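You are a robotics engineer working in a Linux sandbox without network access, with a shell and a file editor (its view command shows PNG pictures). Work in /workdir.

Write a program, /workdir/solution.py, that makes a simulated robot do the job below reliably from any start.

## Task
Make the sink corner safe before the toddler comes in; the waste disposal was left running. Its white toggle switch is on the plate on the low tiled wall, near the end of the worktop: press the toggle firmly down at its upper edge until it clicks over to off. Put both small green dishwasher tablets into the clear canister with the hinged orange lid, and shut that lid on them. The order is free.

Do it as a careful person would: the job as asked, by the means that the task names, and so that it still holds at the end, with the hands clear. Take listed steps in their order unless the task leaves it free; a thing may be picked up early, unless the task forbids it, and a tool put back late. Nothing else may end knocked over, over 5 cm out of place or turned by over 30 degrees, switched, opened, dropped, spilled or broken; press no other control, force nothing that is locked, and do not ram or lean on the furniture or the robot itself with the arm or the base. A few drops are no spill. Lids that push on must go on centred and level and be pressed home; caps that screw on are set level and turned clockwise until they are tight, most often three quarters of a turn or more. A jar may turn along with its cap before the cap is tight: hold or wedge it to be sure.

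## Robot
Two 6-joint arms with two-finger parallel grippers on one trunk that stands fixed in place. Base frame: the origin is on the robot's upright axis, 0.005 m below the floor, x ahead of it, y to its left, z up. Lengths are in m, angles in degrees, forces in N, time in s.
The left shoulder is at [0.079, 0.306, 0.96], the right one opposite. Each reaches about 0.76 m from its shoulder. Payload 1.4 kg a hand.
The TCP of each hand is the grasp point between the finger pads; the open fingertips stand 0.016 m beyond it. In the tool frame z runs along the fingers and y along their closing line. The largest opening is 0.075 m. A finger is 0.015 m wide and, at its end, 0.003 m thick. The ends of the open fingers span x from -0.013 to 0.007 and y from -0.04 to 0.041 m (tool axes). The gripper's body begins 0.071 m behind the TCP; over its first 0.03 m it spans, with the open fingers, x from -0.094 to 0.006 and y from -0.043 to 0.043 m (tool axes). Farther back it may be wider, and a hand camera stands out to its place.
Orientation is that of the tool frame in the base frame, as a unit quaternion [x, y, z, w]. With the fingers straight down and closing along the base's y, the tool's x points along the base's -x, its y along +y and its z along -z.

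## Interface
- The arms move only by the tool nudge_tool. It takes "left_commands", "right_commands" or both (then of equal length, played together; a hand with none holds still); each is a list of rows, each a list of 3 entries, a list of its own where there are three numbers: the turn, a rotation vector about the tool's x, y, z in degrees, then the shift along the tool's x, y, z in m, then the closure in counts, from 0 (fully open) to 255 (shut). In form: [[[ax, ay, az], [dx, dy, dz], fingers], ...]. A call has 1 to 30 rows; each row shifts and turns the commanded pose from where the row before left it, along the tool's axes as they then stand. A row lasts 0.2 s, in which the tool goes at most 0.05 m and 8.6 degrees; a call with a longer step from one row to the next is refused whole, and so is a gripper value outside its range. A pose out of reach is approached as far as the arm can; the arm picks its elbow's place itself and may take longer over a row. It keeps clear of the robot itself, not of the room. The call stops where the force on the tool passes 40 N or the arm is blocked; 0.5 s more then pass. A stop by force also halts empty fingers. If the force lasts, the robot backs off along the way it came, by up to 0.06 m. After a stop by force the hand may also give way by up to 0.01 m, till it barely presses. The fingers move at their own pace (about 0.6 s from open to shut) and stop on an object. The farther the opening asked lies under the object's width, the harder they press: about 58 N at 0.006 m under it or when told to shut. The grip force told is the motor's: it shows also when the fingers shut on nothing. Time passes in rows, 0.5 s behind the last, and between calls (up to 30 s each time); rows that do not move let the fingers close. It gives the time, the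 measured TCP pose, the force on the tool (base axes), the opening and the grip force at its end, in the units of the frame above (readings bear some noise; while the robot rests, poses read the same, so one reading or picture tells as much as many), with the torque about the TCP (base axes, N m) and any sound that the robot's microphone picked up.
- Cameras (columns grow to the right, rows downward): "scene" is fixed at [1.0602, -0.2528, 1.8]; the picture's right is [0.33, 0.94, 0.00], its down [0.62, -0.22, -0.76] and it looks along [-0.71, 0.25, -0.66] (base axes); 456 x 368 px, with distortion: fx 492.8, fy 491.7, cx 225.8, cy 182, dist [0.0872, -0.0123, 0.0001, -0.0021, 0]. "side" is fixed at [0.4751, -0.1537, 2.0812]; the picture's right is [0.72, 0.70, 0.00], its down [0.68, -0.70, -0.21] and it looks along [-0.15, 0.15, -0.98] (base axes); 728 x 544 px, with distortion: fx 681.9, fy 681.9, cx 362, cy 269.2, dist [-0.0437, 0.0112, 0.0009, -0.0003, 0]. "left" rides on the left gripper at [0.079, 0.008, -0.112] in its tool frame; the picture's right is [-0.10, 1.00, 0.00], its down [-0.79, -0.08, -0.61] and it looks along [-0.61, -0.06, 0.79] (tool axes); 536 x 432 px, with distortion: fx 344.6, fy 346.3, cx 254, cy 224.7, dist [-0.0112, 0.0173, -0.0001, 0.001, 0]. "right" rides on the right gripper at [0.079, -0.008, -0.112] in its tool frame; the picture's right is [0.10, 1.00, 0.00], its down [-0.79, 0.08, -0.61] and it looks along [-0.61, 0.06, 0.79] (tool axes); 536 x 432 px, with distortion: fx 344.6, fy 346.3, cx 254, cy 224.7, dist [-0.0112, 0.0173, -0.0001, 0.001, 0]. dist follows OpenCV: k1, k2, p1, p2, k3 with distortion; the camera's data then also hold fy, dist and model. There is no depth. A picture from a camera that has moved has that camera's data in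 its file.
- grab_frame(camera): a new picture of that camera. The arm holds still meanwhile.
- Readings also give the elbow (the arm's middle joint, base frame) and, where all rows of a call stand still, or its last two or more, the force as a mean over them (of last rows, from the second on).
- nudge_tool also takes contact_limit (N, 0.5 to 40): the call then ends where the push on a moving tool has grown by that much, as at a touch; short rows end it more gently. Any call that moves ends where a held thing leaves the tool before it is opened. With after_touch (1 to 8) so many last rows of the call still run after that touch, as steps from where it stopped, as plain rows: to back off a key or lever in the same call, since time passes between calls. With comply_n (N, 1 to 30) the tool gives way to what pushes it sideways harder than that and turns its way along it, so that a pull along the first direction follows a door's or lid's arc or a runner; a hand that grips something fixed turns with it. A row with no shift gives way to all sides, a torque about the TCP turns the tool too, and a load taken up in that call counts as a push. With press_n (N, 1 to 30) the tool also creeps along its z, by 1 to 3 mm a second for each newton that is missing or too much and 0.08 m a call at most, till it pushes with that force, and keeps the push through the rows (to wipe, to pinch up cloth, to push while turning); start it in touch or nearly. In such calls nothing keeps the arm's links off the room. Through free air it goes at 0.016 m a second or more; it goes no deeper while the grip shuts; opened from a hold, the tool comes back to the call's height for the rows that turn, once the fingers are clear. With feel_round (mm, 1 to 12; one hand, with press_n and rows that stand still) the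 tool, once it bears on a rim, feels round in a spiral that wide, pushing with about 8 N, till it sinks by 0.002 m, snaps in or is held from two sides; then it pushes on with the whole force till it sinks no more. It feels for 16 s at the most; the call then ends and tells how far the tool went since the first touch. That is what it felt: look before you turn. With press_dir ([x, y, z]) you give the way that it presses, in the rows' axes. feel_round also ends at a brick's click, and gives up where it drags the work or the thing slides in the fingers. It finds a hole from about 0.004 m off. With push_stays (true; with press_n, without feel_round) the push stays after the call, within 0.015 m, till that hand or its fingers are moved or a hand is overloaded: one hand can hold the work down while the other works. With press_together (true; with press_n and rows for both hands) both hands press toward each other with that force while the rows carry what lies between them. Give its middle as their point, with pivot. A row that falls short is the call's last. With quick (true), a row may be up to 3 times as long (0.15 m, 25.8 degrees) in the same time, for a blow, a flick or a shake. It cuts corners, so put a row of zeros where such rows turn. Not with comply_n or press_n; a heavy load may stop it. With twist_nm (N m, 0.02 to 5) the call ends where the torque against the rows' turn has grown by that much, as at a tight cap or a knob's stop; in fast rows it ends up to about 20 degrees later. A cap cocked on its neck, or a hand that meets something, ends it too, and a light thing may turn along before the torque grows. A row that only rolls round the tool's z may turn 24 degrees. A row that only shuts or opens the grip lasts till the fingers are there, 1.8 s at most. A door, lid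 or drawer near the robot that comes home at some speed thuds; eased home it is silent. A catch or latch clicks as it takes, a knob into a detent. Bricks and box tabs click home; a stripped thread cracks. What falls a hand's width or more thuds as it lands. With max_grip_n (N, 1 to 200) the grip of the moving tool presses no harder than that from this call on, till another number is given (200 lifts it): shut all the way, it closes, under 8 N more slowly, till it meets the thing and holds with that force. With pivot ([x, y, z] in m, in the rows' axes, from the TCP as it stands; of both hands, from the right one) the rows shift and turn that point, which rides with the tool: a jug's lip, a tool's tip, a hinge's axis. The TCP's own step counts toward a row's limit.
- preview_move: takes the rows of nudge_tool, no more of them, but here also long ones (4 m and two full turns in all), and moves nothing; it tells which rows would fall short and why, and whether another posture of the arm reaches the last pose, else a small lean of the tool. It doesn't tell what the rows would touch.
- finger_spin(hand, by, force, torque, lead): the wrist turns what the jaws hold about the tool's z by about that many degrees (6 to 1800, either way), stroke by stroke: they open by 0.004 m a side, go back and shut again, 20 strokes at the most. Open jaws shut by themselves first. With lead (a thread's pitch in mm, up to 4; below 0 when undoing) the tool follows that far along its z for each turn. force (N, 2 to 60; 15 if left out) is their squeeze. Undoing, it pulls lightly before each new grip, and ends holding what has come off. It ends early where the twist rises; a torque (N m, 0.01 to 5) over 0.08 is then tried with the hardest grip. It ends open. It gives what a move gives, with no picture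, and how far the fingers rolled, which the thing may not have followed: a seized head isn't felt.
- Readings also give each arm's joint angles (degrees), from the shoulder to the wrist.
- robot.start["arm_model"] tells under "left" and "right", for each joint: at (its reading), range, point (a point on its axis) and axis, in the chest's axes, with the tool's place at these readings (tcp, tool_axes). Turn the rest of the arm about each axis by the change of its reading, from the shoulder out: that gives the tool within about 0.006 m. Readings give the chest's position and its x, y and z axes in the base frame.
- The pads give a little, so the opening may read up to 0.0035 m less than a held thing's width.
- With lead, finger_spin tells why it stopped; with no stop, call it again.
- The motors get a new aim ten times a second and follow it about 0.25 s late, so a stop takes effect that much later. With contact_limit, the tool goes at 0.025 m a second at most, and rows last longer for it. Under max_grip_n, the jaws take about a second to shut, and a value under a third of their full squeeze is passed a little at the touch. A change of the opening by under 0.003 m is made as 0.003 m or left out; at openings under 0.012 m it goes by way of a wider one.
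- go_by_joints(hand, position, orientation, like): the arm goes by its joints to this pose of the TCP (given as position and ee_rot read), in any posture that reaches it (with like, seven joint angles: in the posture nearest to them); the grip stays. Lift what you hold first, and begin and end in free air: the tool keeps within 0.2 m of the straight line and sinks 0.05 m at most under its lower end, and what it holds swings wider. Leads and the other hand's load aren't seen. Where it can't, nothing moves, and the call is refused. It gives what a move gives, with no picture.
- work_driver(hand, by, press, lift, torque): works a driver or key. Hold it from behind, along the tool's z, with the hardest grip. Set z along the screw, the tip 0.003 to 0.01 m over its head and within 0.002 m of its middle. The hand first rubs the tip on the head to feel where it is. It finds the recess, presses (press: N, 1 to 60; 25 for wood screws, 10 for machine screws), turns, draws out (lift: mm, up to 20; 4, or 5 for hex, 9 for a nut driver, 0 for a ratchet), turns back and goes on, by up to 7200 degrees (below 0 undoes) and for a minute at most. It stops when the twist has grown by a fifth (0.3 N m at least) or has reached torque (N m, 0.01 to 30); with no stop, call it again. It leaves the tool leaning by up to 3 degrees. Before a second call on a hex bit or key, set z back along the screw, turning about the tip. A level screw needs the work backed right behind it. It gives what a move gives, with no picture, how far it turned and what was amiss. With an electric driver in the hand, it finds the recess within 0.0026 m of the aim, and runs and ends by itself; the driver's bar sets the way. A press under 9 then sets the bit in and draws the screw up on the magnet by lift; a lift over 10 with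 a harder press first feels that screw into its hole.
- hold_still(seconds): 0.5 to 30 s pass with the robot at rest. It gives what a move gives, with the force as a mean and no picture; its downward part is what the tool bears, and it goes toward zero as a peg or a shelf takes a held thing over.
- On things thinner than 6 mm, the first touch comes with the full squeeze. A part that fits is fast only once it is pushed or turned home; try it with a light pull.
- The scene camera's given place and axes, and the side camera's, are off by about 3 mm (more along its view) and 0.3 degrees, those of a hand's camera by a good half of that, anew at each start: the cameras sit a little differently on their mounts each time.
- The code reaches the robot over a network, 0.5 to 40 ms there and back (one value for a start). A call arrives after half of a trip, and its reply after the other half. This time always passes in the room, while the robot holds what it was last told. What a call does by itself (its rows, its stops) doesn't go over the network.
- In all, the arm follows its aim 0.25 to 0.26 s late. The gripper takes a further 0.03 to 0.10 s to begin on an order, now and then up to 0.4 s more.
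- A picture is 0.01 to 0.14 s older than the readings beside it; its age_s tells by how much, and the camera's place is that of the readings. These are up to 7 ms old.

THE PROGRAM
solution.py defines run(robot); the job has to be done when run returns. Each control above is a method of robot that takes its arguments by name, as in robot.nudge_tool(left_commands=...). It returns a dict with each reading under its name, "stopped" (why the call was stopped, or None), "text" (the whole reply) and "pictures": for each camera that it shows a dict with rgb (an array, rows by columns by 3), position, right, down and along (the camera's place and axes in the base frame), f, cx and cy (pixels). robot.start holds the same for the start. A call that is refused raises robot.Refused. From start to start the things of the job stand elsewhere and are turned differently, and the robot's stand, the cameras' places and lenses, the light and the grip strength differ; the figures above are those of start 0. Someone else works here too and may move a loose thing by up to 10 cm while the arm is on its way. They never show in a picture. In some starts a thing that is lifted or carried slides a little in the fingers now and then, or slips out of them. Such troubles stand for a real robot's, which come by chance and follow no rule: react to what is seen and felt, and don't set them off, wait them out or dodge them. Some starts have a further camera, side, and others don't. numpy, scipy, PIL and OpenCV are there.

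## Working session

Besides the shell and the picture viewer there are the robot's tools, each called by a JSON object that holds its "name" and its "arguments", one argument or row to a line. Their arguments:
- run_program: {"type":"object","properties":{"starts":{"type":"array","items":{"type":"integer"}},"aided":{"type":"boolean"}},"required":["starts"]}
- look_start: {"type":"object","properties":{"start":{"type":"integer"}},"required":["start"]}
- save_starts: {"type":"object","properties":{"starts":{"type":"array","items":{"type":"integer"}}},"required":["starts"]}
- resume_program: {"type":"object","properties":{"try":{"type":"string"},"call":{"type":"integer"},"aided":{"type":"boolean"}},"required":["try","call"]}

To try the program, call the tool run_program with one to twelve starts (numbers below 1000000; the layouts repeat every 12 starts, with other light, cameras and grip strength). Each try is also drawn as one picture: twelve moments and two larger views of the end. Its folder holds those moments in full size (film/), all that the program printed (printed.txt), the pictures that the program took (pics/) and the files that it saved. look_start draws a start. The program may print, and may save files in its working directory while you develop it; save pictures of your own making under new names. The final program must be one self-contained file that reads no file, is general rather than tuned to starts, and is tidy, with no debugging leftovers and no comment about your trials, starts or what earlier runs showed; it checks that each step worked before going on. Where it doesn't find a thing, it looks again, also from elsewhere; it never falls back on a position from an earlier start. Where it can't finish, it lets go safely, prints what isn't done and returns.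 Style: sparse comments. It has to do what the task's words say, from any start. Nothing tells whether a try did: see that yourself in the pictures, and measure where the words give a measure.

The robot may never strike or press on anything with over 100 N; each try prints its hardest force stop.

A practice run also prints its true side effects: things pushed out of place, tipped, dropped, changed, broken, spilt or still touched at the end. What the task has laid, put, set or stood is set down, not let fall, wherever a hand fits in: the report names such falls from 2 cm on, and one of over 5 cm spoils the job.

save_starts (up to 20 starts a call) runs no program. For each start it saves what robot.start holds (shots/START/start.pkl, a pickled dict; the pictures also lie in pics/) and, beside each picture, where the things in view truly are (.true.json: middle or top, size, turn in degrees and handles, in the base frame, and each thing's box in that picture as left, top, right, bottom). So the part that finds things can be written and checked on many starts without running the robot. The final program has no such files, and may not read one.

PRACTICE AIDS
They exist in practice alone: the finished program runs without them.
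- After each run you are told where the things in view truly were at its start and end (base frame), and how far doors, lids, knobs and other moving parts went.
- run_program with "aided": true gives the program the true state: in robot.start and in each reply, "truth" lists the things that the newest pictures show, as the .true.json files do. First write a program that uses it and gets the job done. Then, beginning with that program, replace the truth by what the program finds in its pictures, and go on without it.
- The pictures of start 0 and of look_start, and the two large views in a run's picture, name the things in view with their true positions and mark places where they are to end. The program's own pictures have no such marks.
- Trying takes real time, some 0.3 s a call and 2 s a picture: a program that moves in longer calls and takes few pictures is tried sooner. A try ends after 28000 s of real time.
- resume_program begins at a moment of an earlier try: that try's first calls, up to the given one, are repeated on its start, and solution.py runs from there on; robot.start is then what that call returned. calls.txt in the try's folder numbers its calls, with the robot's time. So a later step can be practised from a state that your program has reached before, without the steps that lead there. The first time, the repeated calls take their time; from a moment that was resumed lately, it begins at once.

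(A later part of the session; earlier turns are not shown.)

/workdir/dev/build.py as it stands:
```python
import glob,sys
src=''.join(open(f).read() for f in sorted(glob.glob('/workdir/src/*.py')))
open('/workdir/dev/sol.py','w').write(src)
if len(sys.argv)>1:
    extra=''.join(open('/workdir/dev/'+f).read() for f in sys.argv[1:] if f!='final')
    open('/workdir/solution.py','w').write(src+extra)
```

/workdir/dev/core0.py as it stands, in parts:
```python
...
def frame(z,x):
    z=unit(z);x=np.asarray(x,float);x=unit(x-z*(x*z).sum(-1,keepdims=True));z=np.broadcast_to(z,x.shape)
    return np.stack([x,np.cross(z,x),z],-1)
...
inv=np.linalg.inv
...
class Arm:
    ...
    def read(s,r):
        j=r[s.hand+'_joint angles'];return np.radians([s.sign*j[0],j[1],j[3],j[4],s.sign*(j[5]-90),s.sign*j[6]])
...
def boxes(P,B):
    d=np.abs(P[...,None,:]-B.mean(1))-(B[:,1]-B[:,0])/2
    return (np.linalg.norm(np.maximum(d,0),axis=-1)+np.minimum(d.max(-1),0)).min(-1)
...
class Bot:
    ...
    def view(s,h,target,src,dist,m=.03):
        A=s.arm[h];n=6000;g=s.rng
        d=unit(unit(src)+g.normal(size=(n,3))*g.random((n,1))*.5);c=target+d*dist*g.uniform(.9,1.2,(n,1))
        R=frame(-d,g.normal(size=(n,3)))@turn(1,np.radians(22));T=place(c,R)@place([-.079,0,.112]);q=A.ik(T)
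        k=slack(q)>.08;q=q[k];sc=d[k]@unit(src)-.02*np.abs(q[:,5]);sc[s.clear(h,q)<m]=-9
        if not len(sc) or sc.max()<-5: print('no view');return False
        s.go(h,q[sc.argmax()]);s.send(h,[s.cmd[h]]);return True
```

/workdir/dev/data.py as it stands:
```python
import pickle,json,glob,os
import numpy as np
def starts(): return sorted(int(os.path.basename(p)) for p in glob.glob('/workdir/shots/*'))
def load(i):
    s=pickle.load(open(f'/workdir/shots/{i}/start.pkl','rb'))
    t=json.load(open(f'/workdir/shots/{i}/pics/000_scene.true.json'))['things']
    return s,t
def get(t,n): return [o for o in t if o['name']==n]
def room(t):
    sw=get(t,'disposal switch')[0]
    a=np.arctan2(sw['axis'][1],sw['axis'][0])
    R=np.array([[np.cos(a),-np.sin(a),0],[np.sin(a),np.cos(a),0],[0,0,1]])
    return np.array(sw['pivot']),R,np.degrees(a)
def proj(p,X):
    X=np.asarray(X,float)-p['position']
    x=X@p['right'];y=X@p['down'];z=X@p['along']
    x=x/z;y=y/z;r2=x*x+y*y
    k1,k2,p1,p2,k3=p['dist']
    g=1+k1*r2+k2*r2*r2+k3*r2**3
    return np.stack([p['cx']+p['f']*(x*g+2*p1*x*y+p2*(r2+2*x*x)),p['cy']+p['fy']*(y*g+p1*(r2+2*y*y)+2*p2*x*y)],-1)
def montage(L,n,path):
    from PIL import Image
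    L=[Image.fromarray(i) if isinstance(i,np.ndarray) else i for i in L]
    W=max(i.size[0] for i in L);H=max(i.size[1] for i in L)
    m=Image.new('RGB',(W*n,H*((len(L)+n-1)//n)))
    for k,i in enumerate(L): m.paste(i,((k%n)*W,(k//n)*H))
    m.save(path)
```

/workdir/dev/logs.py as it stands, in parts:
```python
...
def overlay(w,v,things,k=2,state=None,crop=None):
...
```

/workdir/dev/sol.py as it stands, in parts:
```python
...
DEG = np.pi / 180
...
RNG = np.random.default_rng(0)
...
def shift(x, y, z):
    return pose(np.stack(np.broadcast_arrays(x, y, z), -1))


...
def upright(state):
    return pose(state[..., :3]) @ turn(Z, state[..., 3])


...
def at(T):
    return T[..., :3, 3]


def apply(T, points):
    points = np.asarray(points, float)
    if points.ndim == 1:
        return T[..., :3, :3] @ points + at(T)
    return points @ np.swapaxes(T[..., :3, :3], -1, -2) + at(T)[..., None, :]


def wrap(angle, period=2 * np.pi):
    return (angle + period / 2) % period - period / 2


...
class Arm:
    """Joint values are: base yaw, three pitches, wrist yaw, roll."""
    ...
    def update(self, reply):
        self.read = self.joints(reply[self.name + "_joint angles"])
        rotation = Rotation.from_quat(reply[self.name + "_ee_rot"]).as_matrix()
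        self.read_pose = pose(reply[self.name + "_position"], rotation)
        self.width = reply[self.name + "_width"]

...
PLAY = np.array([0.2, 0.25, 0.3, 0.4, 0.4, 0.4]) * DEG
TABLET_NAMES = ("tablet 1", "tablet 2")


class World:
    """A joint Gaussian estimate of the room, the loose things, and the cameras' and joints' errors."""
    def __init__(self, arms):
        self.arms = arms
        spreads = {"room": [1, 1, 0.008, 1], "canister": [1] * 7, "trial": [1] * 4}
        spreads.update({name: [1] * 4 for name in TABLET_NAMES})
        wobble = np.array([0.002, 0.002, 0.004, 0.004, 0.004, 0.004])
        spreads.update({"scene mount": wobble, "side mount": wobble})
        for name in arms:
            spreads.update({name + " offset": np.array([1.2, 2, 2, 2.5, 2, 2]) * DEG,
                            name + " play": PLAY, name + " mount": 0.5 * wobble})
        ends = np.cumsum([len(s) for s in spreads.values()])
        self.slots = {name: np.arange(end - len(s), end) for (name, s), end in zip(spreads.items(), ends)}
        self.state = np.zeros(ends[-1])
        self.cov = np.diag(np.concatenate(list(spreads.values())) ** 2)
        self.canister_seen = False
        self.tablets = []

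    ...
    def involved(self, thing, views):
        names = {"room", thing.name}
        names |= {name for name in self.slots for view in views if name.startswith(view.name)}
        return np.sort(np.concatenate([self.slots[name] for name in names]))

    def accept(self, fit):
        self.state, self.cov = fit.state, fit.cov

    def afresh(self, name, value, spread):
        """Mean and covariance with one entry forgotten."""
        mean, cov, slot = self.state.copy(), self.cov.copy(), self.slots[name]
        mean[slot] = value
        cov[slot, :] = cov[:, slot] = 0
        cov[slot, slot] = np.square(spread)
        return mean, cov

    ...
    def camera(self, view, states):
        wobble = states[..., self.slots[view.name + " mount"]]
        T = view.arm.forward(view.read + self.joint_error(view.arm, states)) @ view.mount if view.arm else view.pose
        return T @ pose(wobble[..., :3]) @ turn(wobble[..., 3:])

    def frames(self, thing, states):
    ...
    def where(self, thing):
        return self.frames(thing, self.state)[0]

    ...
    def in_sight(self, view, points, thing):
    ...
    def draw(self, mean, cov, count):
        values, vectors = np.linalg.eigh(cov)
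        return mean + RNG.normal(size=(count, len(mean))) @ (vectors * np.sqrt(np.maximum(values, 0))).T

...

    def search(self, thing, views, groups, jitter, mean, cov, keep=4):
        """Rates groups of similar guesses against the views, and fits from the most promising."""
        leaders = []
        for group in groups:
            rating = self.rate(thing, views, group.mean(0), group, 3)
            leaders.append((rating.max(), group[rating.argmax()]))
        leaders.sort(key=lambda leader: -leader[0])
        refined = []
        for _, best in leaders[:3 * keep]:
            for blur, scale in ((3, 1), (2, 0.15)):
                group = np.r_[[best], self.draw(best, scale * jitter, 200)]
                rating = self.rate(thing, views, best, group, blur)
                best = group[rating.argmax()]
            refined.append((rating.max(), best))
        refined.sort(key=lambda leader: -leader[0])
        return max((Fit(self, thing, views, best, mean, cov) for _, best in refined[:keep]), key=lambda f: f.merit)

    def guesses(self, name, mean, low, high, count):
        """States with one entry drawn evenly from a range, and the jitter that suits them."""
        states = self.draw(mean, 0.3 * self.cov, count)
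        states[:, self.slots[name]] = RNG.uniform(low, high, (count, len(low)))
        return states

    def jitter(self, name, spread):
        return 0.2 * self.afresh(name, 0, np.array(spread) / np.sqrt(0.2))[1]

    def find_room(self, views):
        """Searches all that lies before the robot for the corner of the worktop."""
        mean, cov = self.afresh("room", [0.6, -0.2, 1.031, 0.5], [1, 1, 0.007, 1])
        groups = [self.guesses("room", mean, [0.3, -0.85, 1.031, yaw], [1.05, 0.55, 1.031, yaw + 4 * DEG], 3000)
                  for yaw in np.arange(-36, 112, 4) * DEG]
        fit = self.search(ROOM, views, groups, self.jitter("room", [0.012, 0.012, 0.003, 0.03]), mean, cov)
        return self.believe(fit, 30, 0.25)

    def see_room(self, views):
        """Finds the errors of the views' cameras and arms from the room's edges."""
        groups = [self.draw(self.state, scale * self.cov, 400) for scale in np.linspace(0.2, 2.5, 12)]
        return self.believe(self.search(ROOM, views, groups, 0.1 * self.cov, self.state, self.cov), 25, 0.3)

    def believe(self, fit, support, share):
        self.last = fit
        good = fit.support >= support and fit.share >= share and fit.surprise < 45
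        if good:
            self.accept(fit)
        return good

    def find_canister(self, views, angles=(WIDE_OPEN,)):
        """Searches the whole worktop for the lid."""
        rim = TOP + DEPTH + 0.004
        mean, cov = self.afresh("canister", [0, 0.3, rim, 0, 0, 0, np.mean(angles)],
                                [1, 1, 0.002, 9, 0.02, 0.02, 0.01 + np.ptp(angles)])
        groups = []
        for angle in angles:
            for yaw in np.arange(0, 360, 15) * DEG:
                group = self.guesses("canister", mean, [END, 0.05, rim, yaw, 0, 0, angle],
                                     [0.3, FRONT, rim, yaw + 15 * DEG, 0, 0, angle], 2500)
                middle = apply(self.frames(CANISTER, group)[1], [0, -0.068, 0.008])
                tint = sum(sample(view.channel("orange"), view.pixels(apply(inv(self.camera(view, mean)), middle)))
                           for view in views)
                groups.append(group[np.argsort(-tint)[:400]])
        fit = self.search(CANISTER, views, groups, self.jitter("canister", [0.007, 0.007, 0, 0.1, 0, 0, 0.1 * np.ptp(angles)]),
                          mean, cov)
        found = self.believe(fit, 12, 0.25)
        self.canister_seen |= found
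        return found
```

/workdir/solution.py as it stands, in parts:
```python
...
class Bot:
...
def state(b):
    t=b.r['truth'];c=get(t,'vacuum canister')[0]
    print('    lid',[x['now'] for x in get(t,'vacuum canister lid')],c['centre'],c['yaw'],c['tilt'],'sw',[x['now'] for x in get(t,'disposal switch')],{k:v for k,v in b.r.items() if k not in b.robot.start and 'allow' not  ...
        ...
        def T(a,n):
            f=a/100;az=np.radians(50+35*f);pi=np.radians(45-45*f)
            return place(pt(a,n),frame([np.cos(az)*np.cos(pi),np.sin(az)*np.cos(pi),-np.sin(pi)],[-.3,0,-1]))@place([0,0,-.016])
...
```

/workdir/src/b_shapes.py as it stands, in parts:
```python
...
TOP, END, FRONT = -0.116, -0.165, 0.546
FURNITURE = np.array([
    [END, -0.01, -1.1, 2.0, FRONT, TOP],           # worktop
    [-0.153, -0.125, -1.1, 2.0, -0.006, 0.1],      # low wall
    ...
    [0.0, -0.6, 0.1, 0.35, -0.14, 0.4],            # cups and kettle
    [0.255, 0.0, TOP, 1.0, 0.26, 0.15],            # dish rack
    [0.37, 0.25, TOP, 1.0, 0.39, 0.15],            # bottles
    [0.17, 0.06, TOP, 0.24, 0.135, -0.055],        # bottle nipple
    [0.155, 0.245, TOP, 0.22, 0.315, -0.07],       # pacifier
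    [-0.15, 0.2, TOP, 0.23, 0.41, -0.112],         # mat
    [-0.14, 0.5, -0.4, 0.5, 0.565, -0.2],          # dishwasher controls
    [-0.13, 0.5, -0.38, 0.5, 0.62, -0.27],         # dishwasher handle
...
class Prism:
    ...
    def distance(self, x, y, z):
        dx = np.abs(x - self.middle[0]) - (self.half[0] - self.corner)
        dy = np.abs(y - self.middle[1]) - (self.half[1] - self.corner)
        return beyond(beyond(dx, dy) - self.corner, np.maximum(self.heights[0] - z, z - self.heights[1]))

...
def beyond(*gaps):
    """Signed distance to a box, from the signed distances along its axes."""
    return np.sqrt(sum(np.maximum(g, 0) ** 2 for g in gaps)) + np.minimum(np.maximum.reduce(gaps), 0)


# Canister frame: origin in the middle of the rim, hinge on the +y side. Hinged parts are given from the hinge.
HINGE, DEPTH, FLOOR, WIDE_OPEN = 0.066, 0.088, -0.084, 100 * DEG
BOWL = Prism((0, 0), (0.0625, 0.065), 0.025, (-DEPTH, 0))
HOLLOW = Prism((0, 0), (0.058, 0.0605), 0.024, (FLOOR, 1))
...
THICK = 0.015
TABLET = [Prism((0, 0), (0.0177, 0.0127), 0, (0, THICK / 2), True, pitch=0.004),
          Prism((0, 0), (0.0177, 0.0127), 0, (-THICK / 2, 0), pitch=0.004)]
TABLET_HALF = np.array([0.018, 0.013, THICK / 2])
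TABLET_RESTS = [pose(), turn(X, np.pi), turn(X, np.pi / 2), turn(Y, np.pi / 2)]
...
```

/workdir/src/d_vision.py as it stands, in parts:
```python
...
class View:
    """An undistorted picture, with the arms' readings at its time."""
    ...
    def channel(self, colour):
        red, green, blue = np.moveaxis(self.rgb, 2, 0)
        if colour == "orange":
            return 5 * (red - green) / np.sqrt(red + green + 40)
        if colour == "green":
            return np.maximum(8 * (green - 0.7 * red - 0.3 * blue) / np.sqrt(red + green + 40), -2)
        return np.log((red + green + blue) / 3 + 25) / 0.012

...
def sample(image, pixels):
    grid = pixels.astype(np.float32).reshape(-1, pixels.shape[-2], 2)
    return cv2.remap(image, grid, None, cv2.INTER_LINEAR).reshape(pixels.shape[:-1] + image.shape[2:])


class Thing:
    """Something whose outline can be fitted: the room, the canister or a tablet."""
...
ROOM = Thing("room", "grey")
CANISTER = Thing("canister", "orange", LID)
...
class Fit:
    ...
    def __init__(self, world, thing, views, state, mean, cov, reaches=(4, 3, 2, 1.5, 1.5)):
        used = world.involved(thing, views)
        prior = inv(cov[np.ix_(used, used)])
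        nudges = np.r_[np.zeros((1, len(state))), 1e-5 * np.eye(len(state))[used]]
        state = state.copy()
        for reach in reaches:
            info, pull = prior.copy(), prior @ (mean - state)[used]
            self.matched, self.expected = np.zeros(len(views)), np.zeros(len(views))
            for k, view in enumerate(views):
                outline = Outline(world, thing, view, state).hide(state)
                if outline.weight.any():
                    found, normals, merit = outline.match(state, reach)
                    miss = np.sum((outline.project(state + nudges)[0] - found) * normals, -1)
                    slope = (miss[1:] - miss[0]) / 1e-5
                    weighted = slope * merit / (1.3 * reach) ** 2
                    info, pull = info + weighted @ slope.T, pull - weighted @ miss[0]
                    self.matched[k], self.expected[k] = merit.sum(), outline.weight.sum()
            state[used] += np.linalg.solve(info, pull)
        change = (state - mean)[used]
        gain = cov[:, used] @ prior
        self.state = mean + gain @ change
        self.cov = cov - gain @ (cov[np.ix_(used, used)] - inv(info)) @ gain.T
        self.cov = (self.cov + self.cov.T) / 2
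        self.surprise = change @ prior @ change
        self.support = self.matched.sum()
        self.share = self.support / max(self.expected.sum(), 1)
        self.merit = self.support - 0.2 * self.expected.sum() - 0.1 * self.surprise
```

View /workdir/pics/a.png

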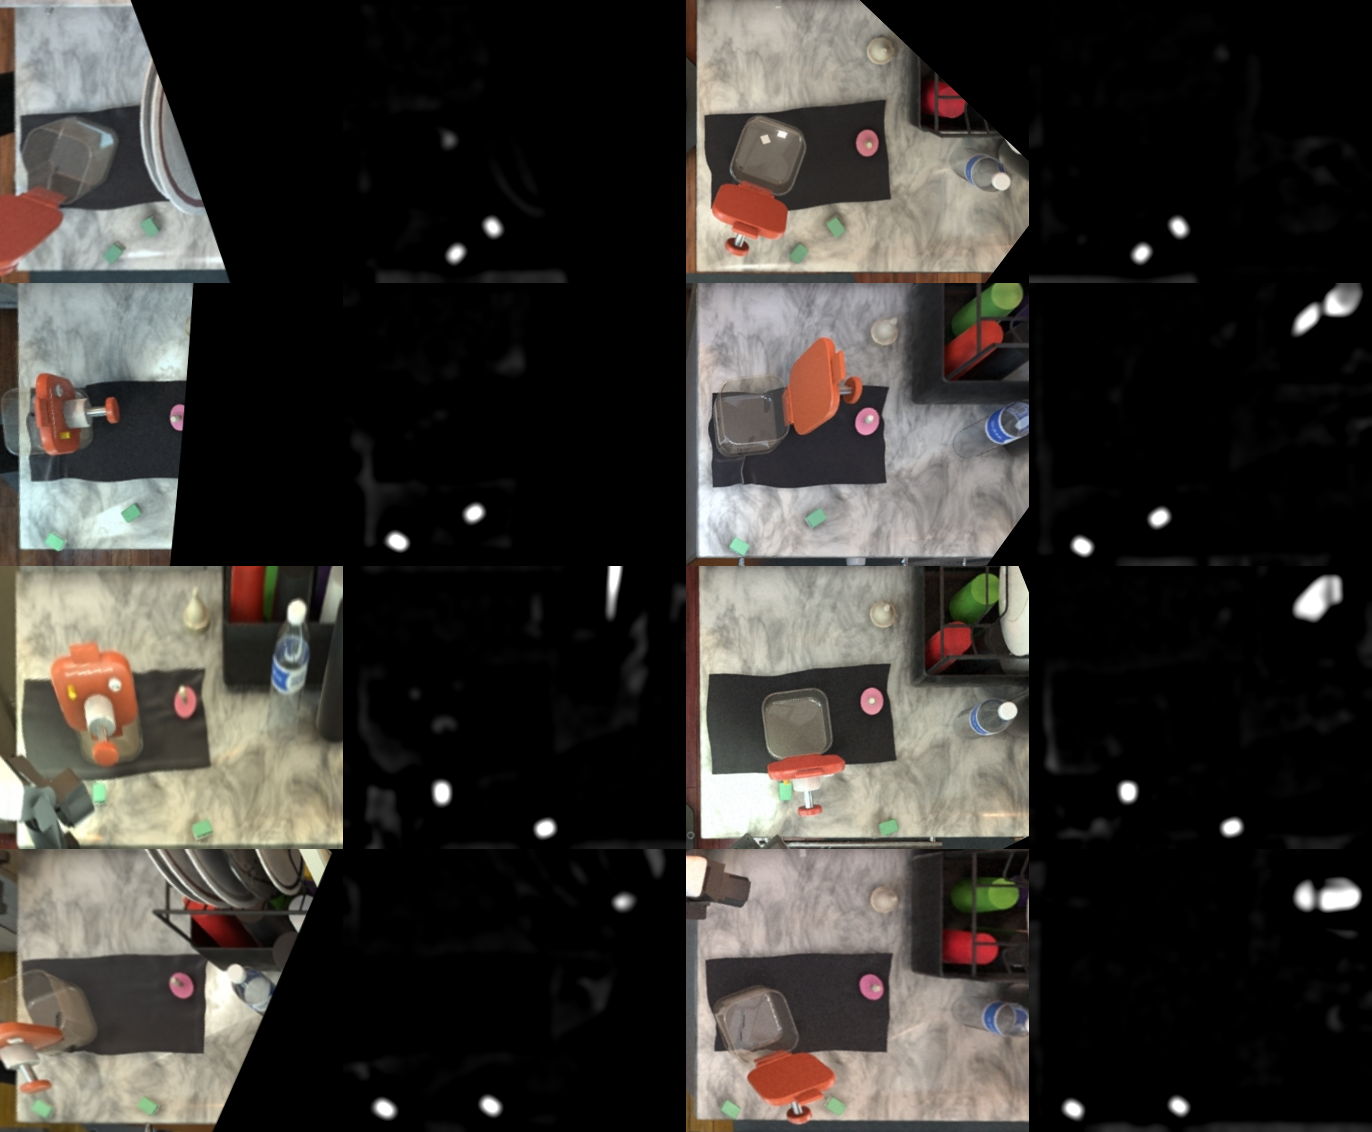

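```bash
cd /workdir && python3 - <<'E'
p='src/b_shapes.py';s=open(p).read()
s=s.replace('''

# Canister frame''','''

def box_distance(points, boxes):
    x = np.ascontiguousarray(np.moveaxis(points, -1, 0), np.float32)
    return np.min([beyond(*(np.maximum(box[k] - x[k], x[k] - box[k + 3]) for k in range(3)))
                   for box in boxes.astype(np.float32)], 0)


# Canister frame''')
s=s.replace('''FURNITURE = np.array([
''','''MAT = [-0.15, 0.2, TOP, 0.23, 0.41, -0.112]
RACK = [0.255, 0.0, TOP, 1.0, 0.26, 0.15]
FURNITURE = np.array([
    MAT, RACK,
''').replace('''    [0.255, 0.0, TOP, 1.0, 0.26, 0.15],            # dish rack
''','').replace('''    [-0.15, 0.2, TOP, 0.23, 0.41, -0.112],         # mat
''','')
s=s.replace("for box in boxes.astype(np.float32)","for box in np.float32(boxes)")
open(p,'w').write(s)

p='src/e_world.py';s=open(p).read()
s=s.replace('TABLET_NAMES = ("tablet 1", "tablet 2")\n','')
s=s.replace('''"trial": [1] * 4}
        spreads.update({name: [1] * 4 for name in TABLET_NAMES})''','''"tablet": [1] * 4}''')
a=s.index('    def find_room')
s=s[:a]+'''    def find_room(self, views):
        """Searches all that lies before the robot for the corner of the worktop."""
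        mean, cov = self.afresh("room", [0.6, -0.2, 1.031, 0.5], [1, 1, 0.007, 1])
        groups = [self.guesses("room", mean, [0.3, -0.85, 1.031, yaw], [1.05, 0.45, 1.031, yaw + 4 * DEG], 3000)
                  for yaw in np.arange(-32, 100, 4) * DEG]
        fit = self.search(ROOM, views, groups, self.jitter("room", [0.012, 0.012, 0.003, 0.03]), mean, cov, 6)
        for _ in range(2):
            best, span = fit.state[self.slots["room"]], np.array([0.04, 0.04, 0.005, 0.07])
            groups = [self.guesses("room", mean, best - span, best + span, 500) for _ in range(6)]
            again = self.search(ROOM, views, groups, self.jitter("room", [0.005, 0.005, 0.003, 0.01]), mean, cov, 3)
            fit = max(fit, again, key=lambda f: f.merit)
        return fit

    def see_room(self, views):
        """Finds the errors of the views' cameras and arms from the room's edges."""
        groups = [self.draw(self.state, scale * self.cov, 300) for scale in np.linspace(0.2, 2.5, 9)]
        return self.believe(self.search(ROOM, views, groups, 0.1 * self.cov, self.state, self.cov, 3), 25, 0.35)

    def believe(self, fit, support, share):
        good = fit.support >= support and fit.share >= share and fit.surprise < 45
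        if good:
            self.state, self.cov = fit.state, fit.cov
        return good

    def seek_canister(self, views, angles):
        """Searches the whole worktop for the lid."""
        rim, span = TOP + DEPTH + 0.005, np.ptp(angles)
        mean, cov = self.afresh("canister", [0, 0.3, rim, 0, 0, 0, np.mean(angles)],
                                [1, 1, 0.002, 30, 0.02, 0.02, 0.01 + span])
        tints = [(view, view.channel("orange"), inv(self.camera(view, mean))) for view in views]
        groups = []
        for angle in angles:
            for yaw in np.arange(0, 360, 15) * DEG:
                group = self.guesses("canister", mean, [END, 0.05, rim, yaw, 0, 0, angle],
                                     [0.3, FRONT, rim, yaw + 15 * DEG, 0, 0, angle], 2500)
                middle = apply(self.frames(CANISTER, group)[1], [0, -0.069, 0.007])
                tint = sum(sample(orange, view.pixels(apply(T, middle))) for view, orange, T in tints)
                groups.append(group[np.argsort(-tint)[:400]])
        jitter = self.jitter("canister", [0.007, 0.007, 0, 0.1, 0, 0, 0.1 * span])
        return self.search(CANISTER, views, groups, jitter, mean, cov, 4)

    def see_canister(self, views, angles):
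        """Follows the canister, whose lid stands about at one of the angles, also if it was moved."""
        fits = []
        if self.canister_seen:
            slot, span = self.slots["canister"], np.ptp(angles)
            mean, cov = self.state.copy(), self.cov.copy()
            mean[slot[6]] = np.mean(angles)
            cov[slot, slot] += np.square([0.002, 0.002, 0.0003, 0.02, 0.003, 0.003, 0.002])
            groups = [self.draw(mean, cov, 300) for _ in angles]
            for group, angle in zip(groups, angles):
                group[:, slot[6]] = RNG.normal(angle, 0.4 * span / len(angles), len(group))
            jitter = 0.2 * np.cov(groups[0].T)
            cov[slot[6], slot[6]] += span ** 2
            fits.append(self.search(CANISTER, views, groups, jitter, mean, cov, 2))
        if not fits or fits[0].share < 0.5:
            fits.append(self.seek_canister(views, angles[::2]))
            fits[-1].merit -= 3
        found = self.believe(max(fits, key=lambda f: f.merit), 15, 0.3)
        self.canister_seen |= found
        return found

    def green_spots(self, view):
        """Places on the worktop where a tablet may lie, in the room frame."""
        x, y = np.meshgrid(np.arange(END - 0.02, 0.5, 0.002), np.arange(0, FRONT + 0.02, 0.002))
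        grid = at(shift(x, y, TOP + THICK))
        to_camera = inv(self.camera(view, self.state)) @ self.where(ROOM)
        pixels = view.pixels(apply(to_camera, grid))
        valid, green = sample(view.valid, pixels), sample(view.channel("green"), pixels)
        green = np.maximum(green - np.median(np.r_[0, green[valid > 0]]), 0) * valid
        peaks = cv2.GaussianBlur(green, (0, 0), 4) - cv2.GaussianBlur(green, (0, 0), 14)
        spots = []
        while peaks.max() > 2.5 and len(spots) < 4:
            spot = grid.reshape(-1, 3)[peaks.argmax()]
            peaks[norm(grid - spot, axis=2) < 0.025] = 0
            if box_distance(np.linspace(spot, at(inv(to_camera)), 100), [RACK]).min() > 0:
                spots.append(spot)
        return spots

    def in_canister(self, spot):
        x, y, _ = apply(inv(self.where(CANISTER)) @ self.where(ROOM), spot)
        return BOWL.distance(x, y, -DEPTH / 2) < 0

    def ground(self, spot):
        """The height that a thing at this spot lies on, and its uncertainty."""
        if self.in_canister(spot):
            return self["canister"][2] + FLOOR, 0.003
        from_mat = box_distance(np.r_[spot[:2], 0], [MAT + np.r_[-Z, Z]])
        return np.interp(from_mat, [-0.02, 0.02], [MAT[5], TOP]), 0.002 if from_mat < 0.025 else 0.0007

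    def fit_tablet(self, views, spot):
        best = None
        for rest in TABLET_RESTS:
            ground, doubt = self.ground(spot)
            middle = np.r_[spot[:2], ground + np.abs(rest[2, :3]) @ TABLET_HALF]
            mean, cov = self.afresh("tablet", [*middle, 0], [0.05, 0.05, doubt, 30])
            span = np.array([0.012, 0.012, 0])
            groups = [self.guesses("tablet", mean, [*middle - span, yaw], [*middle + span, yaw + 20 * DEG], 200, 0)
                      for yaw in np.arange(0, 180, 20) * DEG]
            jitter = self.jitter("tablet", [0.002, 0.002, 0, 0.1], 0)
            fit = self.search(Thing("tablet", "green", TABLET, rest), views, groups, jitter, mean, cov, 2)
            if best is None or fit.share > best.share + 0.08:
                best = fit
            if best.share > 0.55:
                break
        return best

    def see_tablets(self, view):
        """Notes the tablets that a view shows, and forgets those that it shows to be gone."""
        spots = self.green_spots(view)
        to_camera = inv(self.camera(view, self.state))
        for tablet in list(self.tablets):
            rim = apply(self.where(ROOM), tablet.spot + 0.02 * np.array([X, Y, -X, -Y]))
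            shown = sample(view.valid, view.pixels(apply(to_camera, rim))) * self.in_sight(view, rim, ROOM)
            if shown.all() and all(norm(spot - tablet.spot) > 0.025 for spot in spots):
                self.tablets.remove(tablet)
        seen = []
        for spot in spots:
            fit = self.fit_tablet([view], spot)
            tablet = Tablet(upright(fit.state[self.slots["tablet"]]) @ fit.thing.rest)
            if fit.support > 6 and fit.share > 0.33 and all(t.apart(tablet) for t in seen):
                seen.append(tablet)
        self.tablets = [old for old in self.tablets if all(old.apart(t) for t in seen)] + seen
        return seen


class Tablet:
    """A tablet's pose in the room frame."""

    def __init__(self, place):
        self.place, self.spot = place, at(place)

    def apart(self, other):
        return norm(self.spot - other.spot) > 0.02
'''
s=s.replace('''    def guesses(self, name, mean, low, high, count):
        """States with one entry drawn evenly from a range, and the jitter that suits them."""
        states = self.draw(mean, 0.3 * self.cov, count)''','''    def guesses(self, name, mean, low, high, count, others=0.3):
        """States with one entry drawn evenly from a range."""
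        states = self.draw(mean, others * self.cov, count)''')
s=s.replace('''    def jitter(self, name, spread):
        return 0.2 * self.afresh(name, 0, np.array(spread) / np.sqrt(0.2))[1]
''','''    def jitter(self, name, spread, others=0.2):
        cov, slot = others * self.afresh(name, 0, 0)[1], self.slots[name]
        cov[slot, slot] = np.square(spread)
        return cov
''')
s=s.replace('''    def accept(self, fit):
        self.state, self.cov = fit.state, fit.cov

''','')
s=s.replace("mean, cov, keep=4):","mean, cov, keep):")
open(p,'w').write(s)
p='src/d_vision.py';s=open(p).read()
s=s.replace('''        used = world.involved(thing, views)
''','''        self.thing = thing
        used = world.involved(thing, views)
''')
open(p,'w').write(s)
E
python3 dev/build.py
cat > dev/t_start.py <<'E'
from sol import *
import data,time,sys
np.set_printoptions(precision=1,suppress=True,linewidth=200)
_b=World.believe
def b(s,f,*a): s.last=f;return _b(s,f,*a)
World.believe=b
_f=World.fit_tablet
def ft(s,*a): f=_f(s,*a);s.tf.append(f);return f
World.fit_tablet=ft
def one(a):
    i,cams=a
    s,t=data.load(i);o,R,yaw=data.room(t)
    arms={h:Arm(h,s) for h in('left','right')};w=World(arms);V=[View(c,s['pictures'][c],arms) for c in cams];w.tf=[]
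    t0=time.time();f=w.find_room(V);ok=w.believe(f,30,.3);t1=time.time()
    e=np.r_[(w['room'][:3]-o)*1e3,w['room'][3]/DEG-yaw]
    ok2=w.see_canister(V,[WIDE_OPEN]);g=w.last;c=data.get(t,'vacuum canister')[0];T=w.where(CANISTER);t2=time.time()
    e2=np.r_[(apply(T,[0,0,-.044])-c['centre'])*1e3,wrap(np.arctan2(T[1,0],T[0,0])-c['yaw']*DEG)/DEG]
    for v in V: w.see_tablets(v)
    e3=[]
    for tb in data.get(t,'dishwasher tablet'):
        P=[w.where(ROOM)@x.place for x in w.tablets]
        e3.append(min([(norm(at(T)-tb['centre'])*1e3,abs(wrap(np.arctan2(T[1,0],T[0,0])-tb['yaw']*DEG,np.pi)/DEG),T[2,2]) for T in P],default=(99,99,0)))
    e3=np.array(e3)
    if not(ok and ok2) or norm(e[:3])>22 or abs(e[3])>1.5 or norm(e2[:3])>22 or abs(e2[3])>8 or len(w.tablets)!=2 or e3.max()>15 or e3[:,2].min()<.9: print(i,cams,ok,e,'%.0f %.2f'%(f.support,f.share),ok2,e2,'%.0f %.2f'%(g.support,g.share),len(w.tablets),e3.ravel(),['%.0f %.2f'%(x.support,x.share) for x in w.tf],flush=True)
    return np.r_[e,f.support,100*f.share,f.surprise,e2,g.support,100*g.share,g.surprise,e3.max(0)[:2],100*w.tf[0].share if w.tf else 0,t1-t0,t2-t1,time.time()-t2]
if __name__=='__main__':
    from multiprocessing import Pool
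    r=np.array(Pool(2).map(one,[(i,sys.argv[1].split(',')) for i in data.starts()[:int(sys.argv[2])]]))
    print(np.array([r.min(0),np.median(r,0),r.std(0),r.max(0)]))
E
export OMP_NUM_THREADS=1 OPENBLAS_NUM_THREADS=1; cd dev && time python3 t_start.py scene 80
```

```text
14 ['scene'] True [ 0.3 -0.5 -4.8 -0.3] 175 0.67 True [ 1.3 -2.7 -5.6  0. ] 69 0.56 2 [ 5.7  0.5  1.   6.2 16.1  0. ] ['26 0.52', '23 0.46']
9 ['scene'] True [ 6.5 22.7 -9.2  0.1] 87 0.76 True [12.2 15.7 -7.7 -2.2] 34 0.54 2 [35.6  2.   1.  28.5  3.   1. ] ['25 0.50', '26 0.53']
21 ['scene'] True [ 7.7  7.5  0.6 -0.1] 99 0.60 True [12.4  3.7  0.4 -0.1] 39 0.61 2 [20.5  3.2  1.  15.4  3.8  1. ] ['26 0.53', '25 0.50', '12 0.24']
40 ['scene'] True [-1.   5.   0.8  1.7] 72 0.47 True [4.9 5.3 0.6 0.3] 38 0.60 2 [14.4  2.6  1.  11.4  1.9  1. ] ['27 0.55', '27 0.54']
45 ['scene'] True [-21.1   2.6 -13.2  -0.5] 79 0.46 True [-12.2  -3.1 -12.3  -0.2] 43 0.43 2 [22.   0.8  1.  25.   3.1  1. ] ['27 0.55', '27 0.55']
57 ['scene'] True [  0.5   8.2 -10.2   0.1] 99 0.57 True [ 6.6  2.  -8.6 -0.2] 39 0.61 2 [20.3  0.7  1.  12.7  1.4  1. ] ['27 0.56', '18 0.38', '18 0.38', '10 0.21']
999901 ['scene'] False [ -780.     54.  -1022.    -48.7] 46 0.19 False [ -521.   -79. -1000.    47.] 13 0.14 0 [99 99  0 99 99  0] []
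500008 ['scene'] True [ 0.4  6.8 -2.6  2.5] 93 0.40 True [ 3.8  3.9 -3.   0.8] 39 0.61 2 [14.   4.9  1.  10.6  1.6  1. ] ['25 0.51', '23 0.46']
[[ -780.    -11.9 -1022.    -48.7    45.8    18.8     0.1  -521.    -79.  -1000.     -2.3    13.     14.5     0.      1.7     0.3     0.      4.7     0.5     0. ]
 [   -0.8     3.5     1.3     0.    156.8    61.      1.     -0.5     0.4     0.8     0.2    48.3    54.1     0.2     6.8     2.     55.3     5.3     0.6     0.4]
 [   86.7     8.    113.7     5.4    39.7     9.2     1.1    58.      9.9   111.3     5.3    13.3     7.2     0.3    11.3    10.9     7.3     0.4     0.      0.2]
 [   13.     54.     10.8     2.5   190.5    76.5     5.2    12.4    15.7    11.1    47.     86.6    65.5     2.1    99.     99.     61.3     6.2     0.6     0.9]]
real	4m24.138s
user	8m7.175s
sys	0m19.942s
```

```bash
cd /workdir && cat > dev/t_show.py <<'E'
from logs import *
import sys
ims=[]
for i in map(int,sys.argv[1:]):
    s,t=data.load(i);arms={h:Arm(h,s) for h in('left','right')};w=World(arms);V=[View('scene',s['pictures']['scene'],arms)]
    F=[w.find_room(V) for _ in range(3)];print(i,[round(f.share,2) for f in F]);w.believe(max(F,key=lambda f:f.merit),0,0);w.see_canister(V,[WIDE_OPEN])
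    ims.append(overlay(w,V[0],[ROOM,CANISTER],700/V[0].rgb.shape[1]))
data.montage(ims,2,'/workdir/pics/a.png')
E
export OMP_NUM_THREADS=1 OPENBLAS_NUM_THREADS=1; cd dev && time python3 t_show.py 999901 500008 45 14
```

```text
999901 [np.float64(0.19), np.float64(0.56), np.float64(0.56)]
500008 [np.float64(0.4), np.float64(0.47), np.float64(0.4)]
45 [np.float64(0.46), np.float64(0.46), np.float64(0.46)]
14 [np.float64(0.67), np.float64(0.67), np.float64(0.67)]
real	1m2.247s
user	1m0.981s
sys	0m5.235s
```

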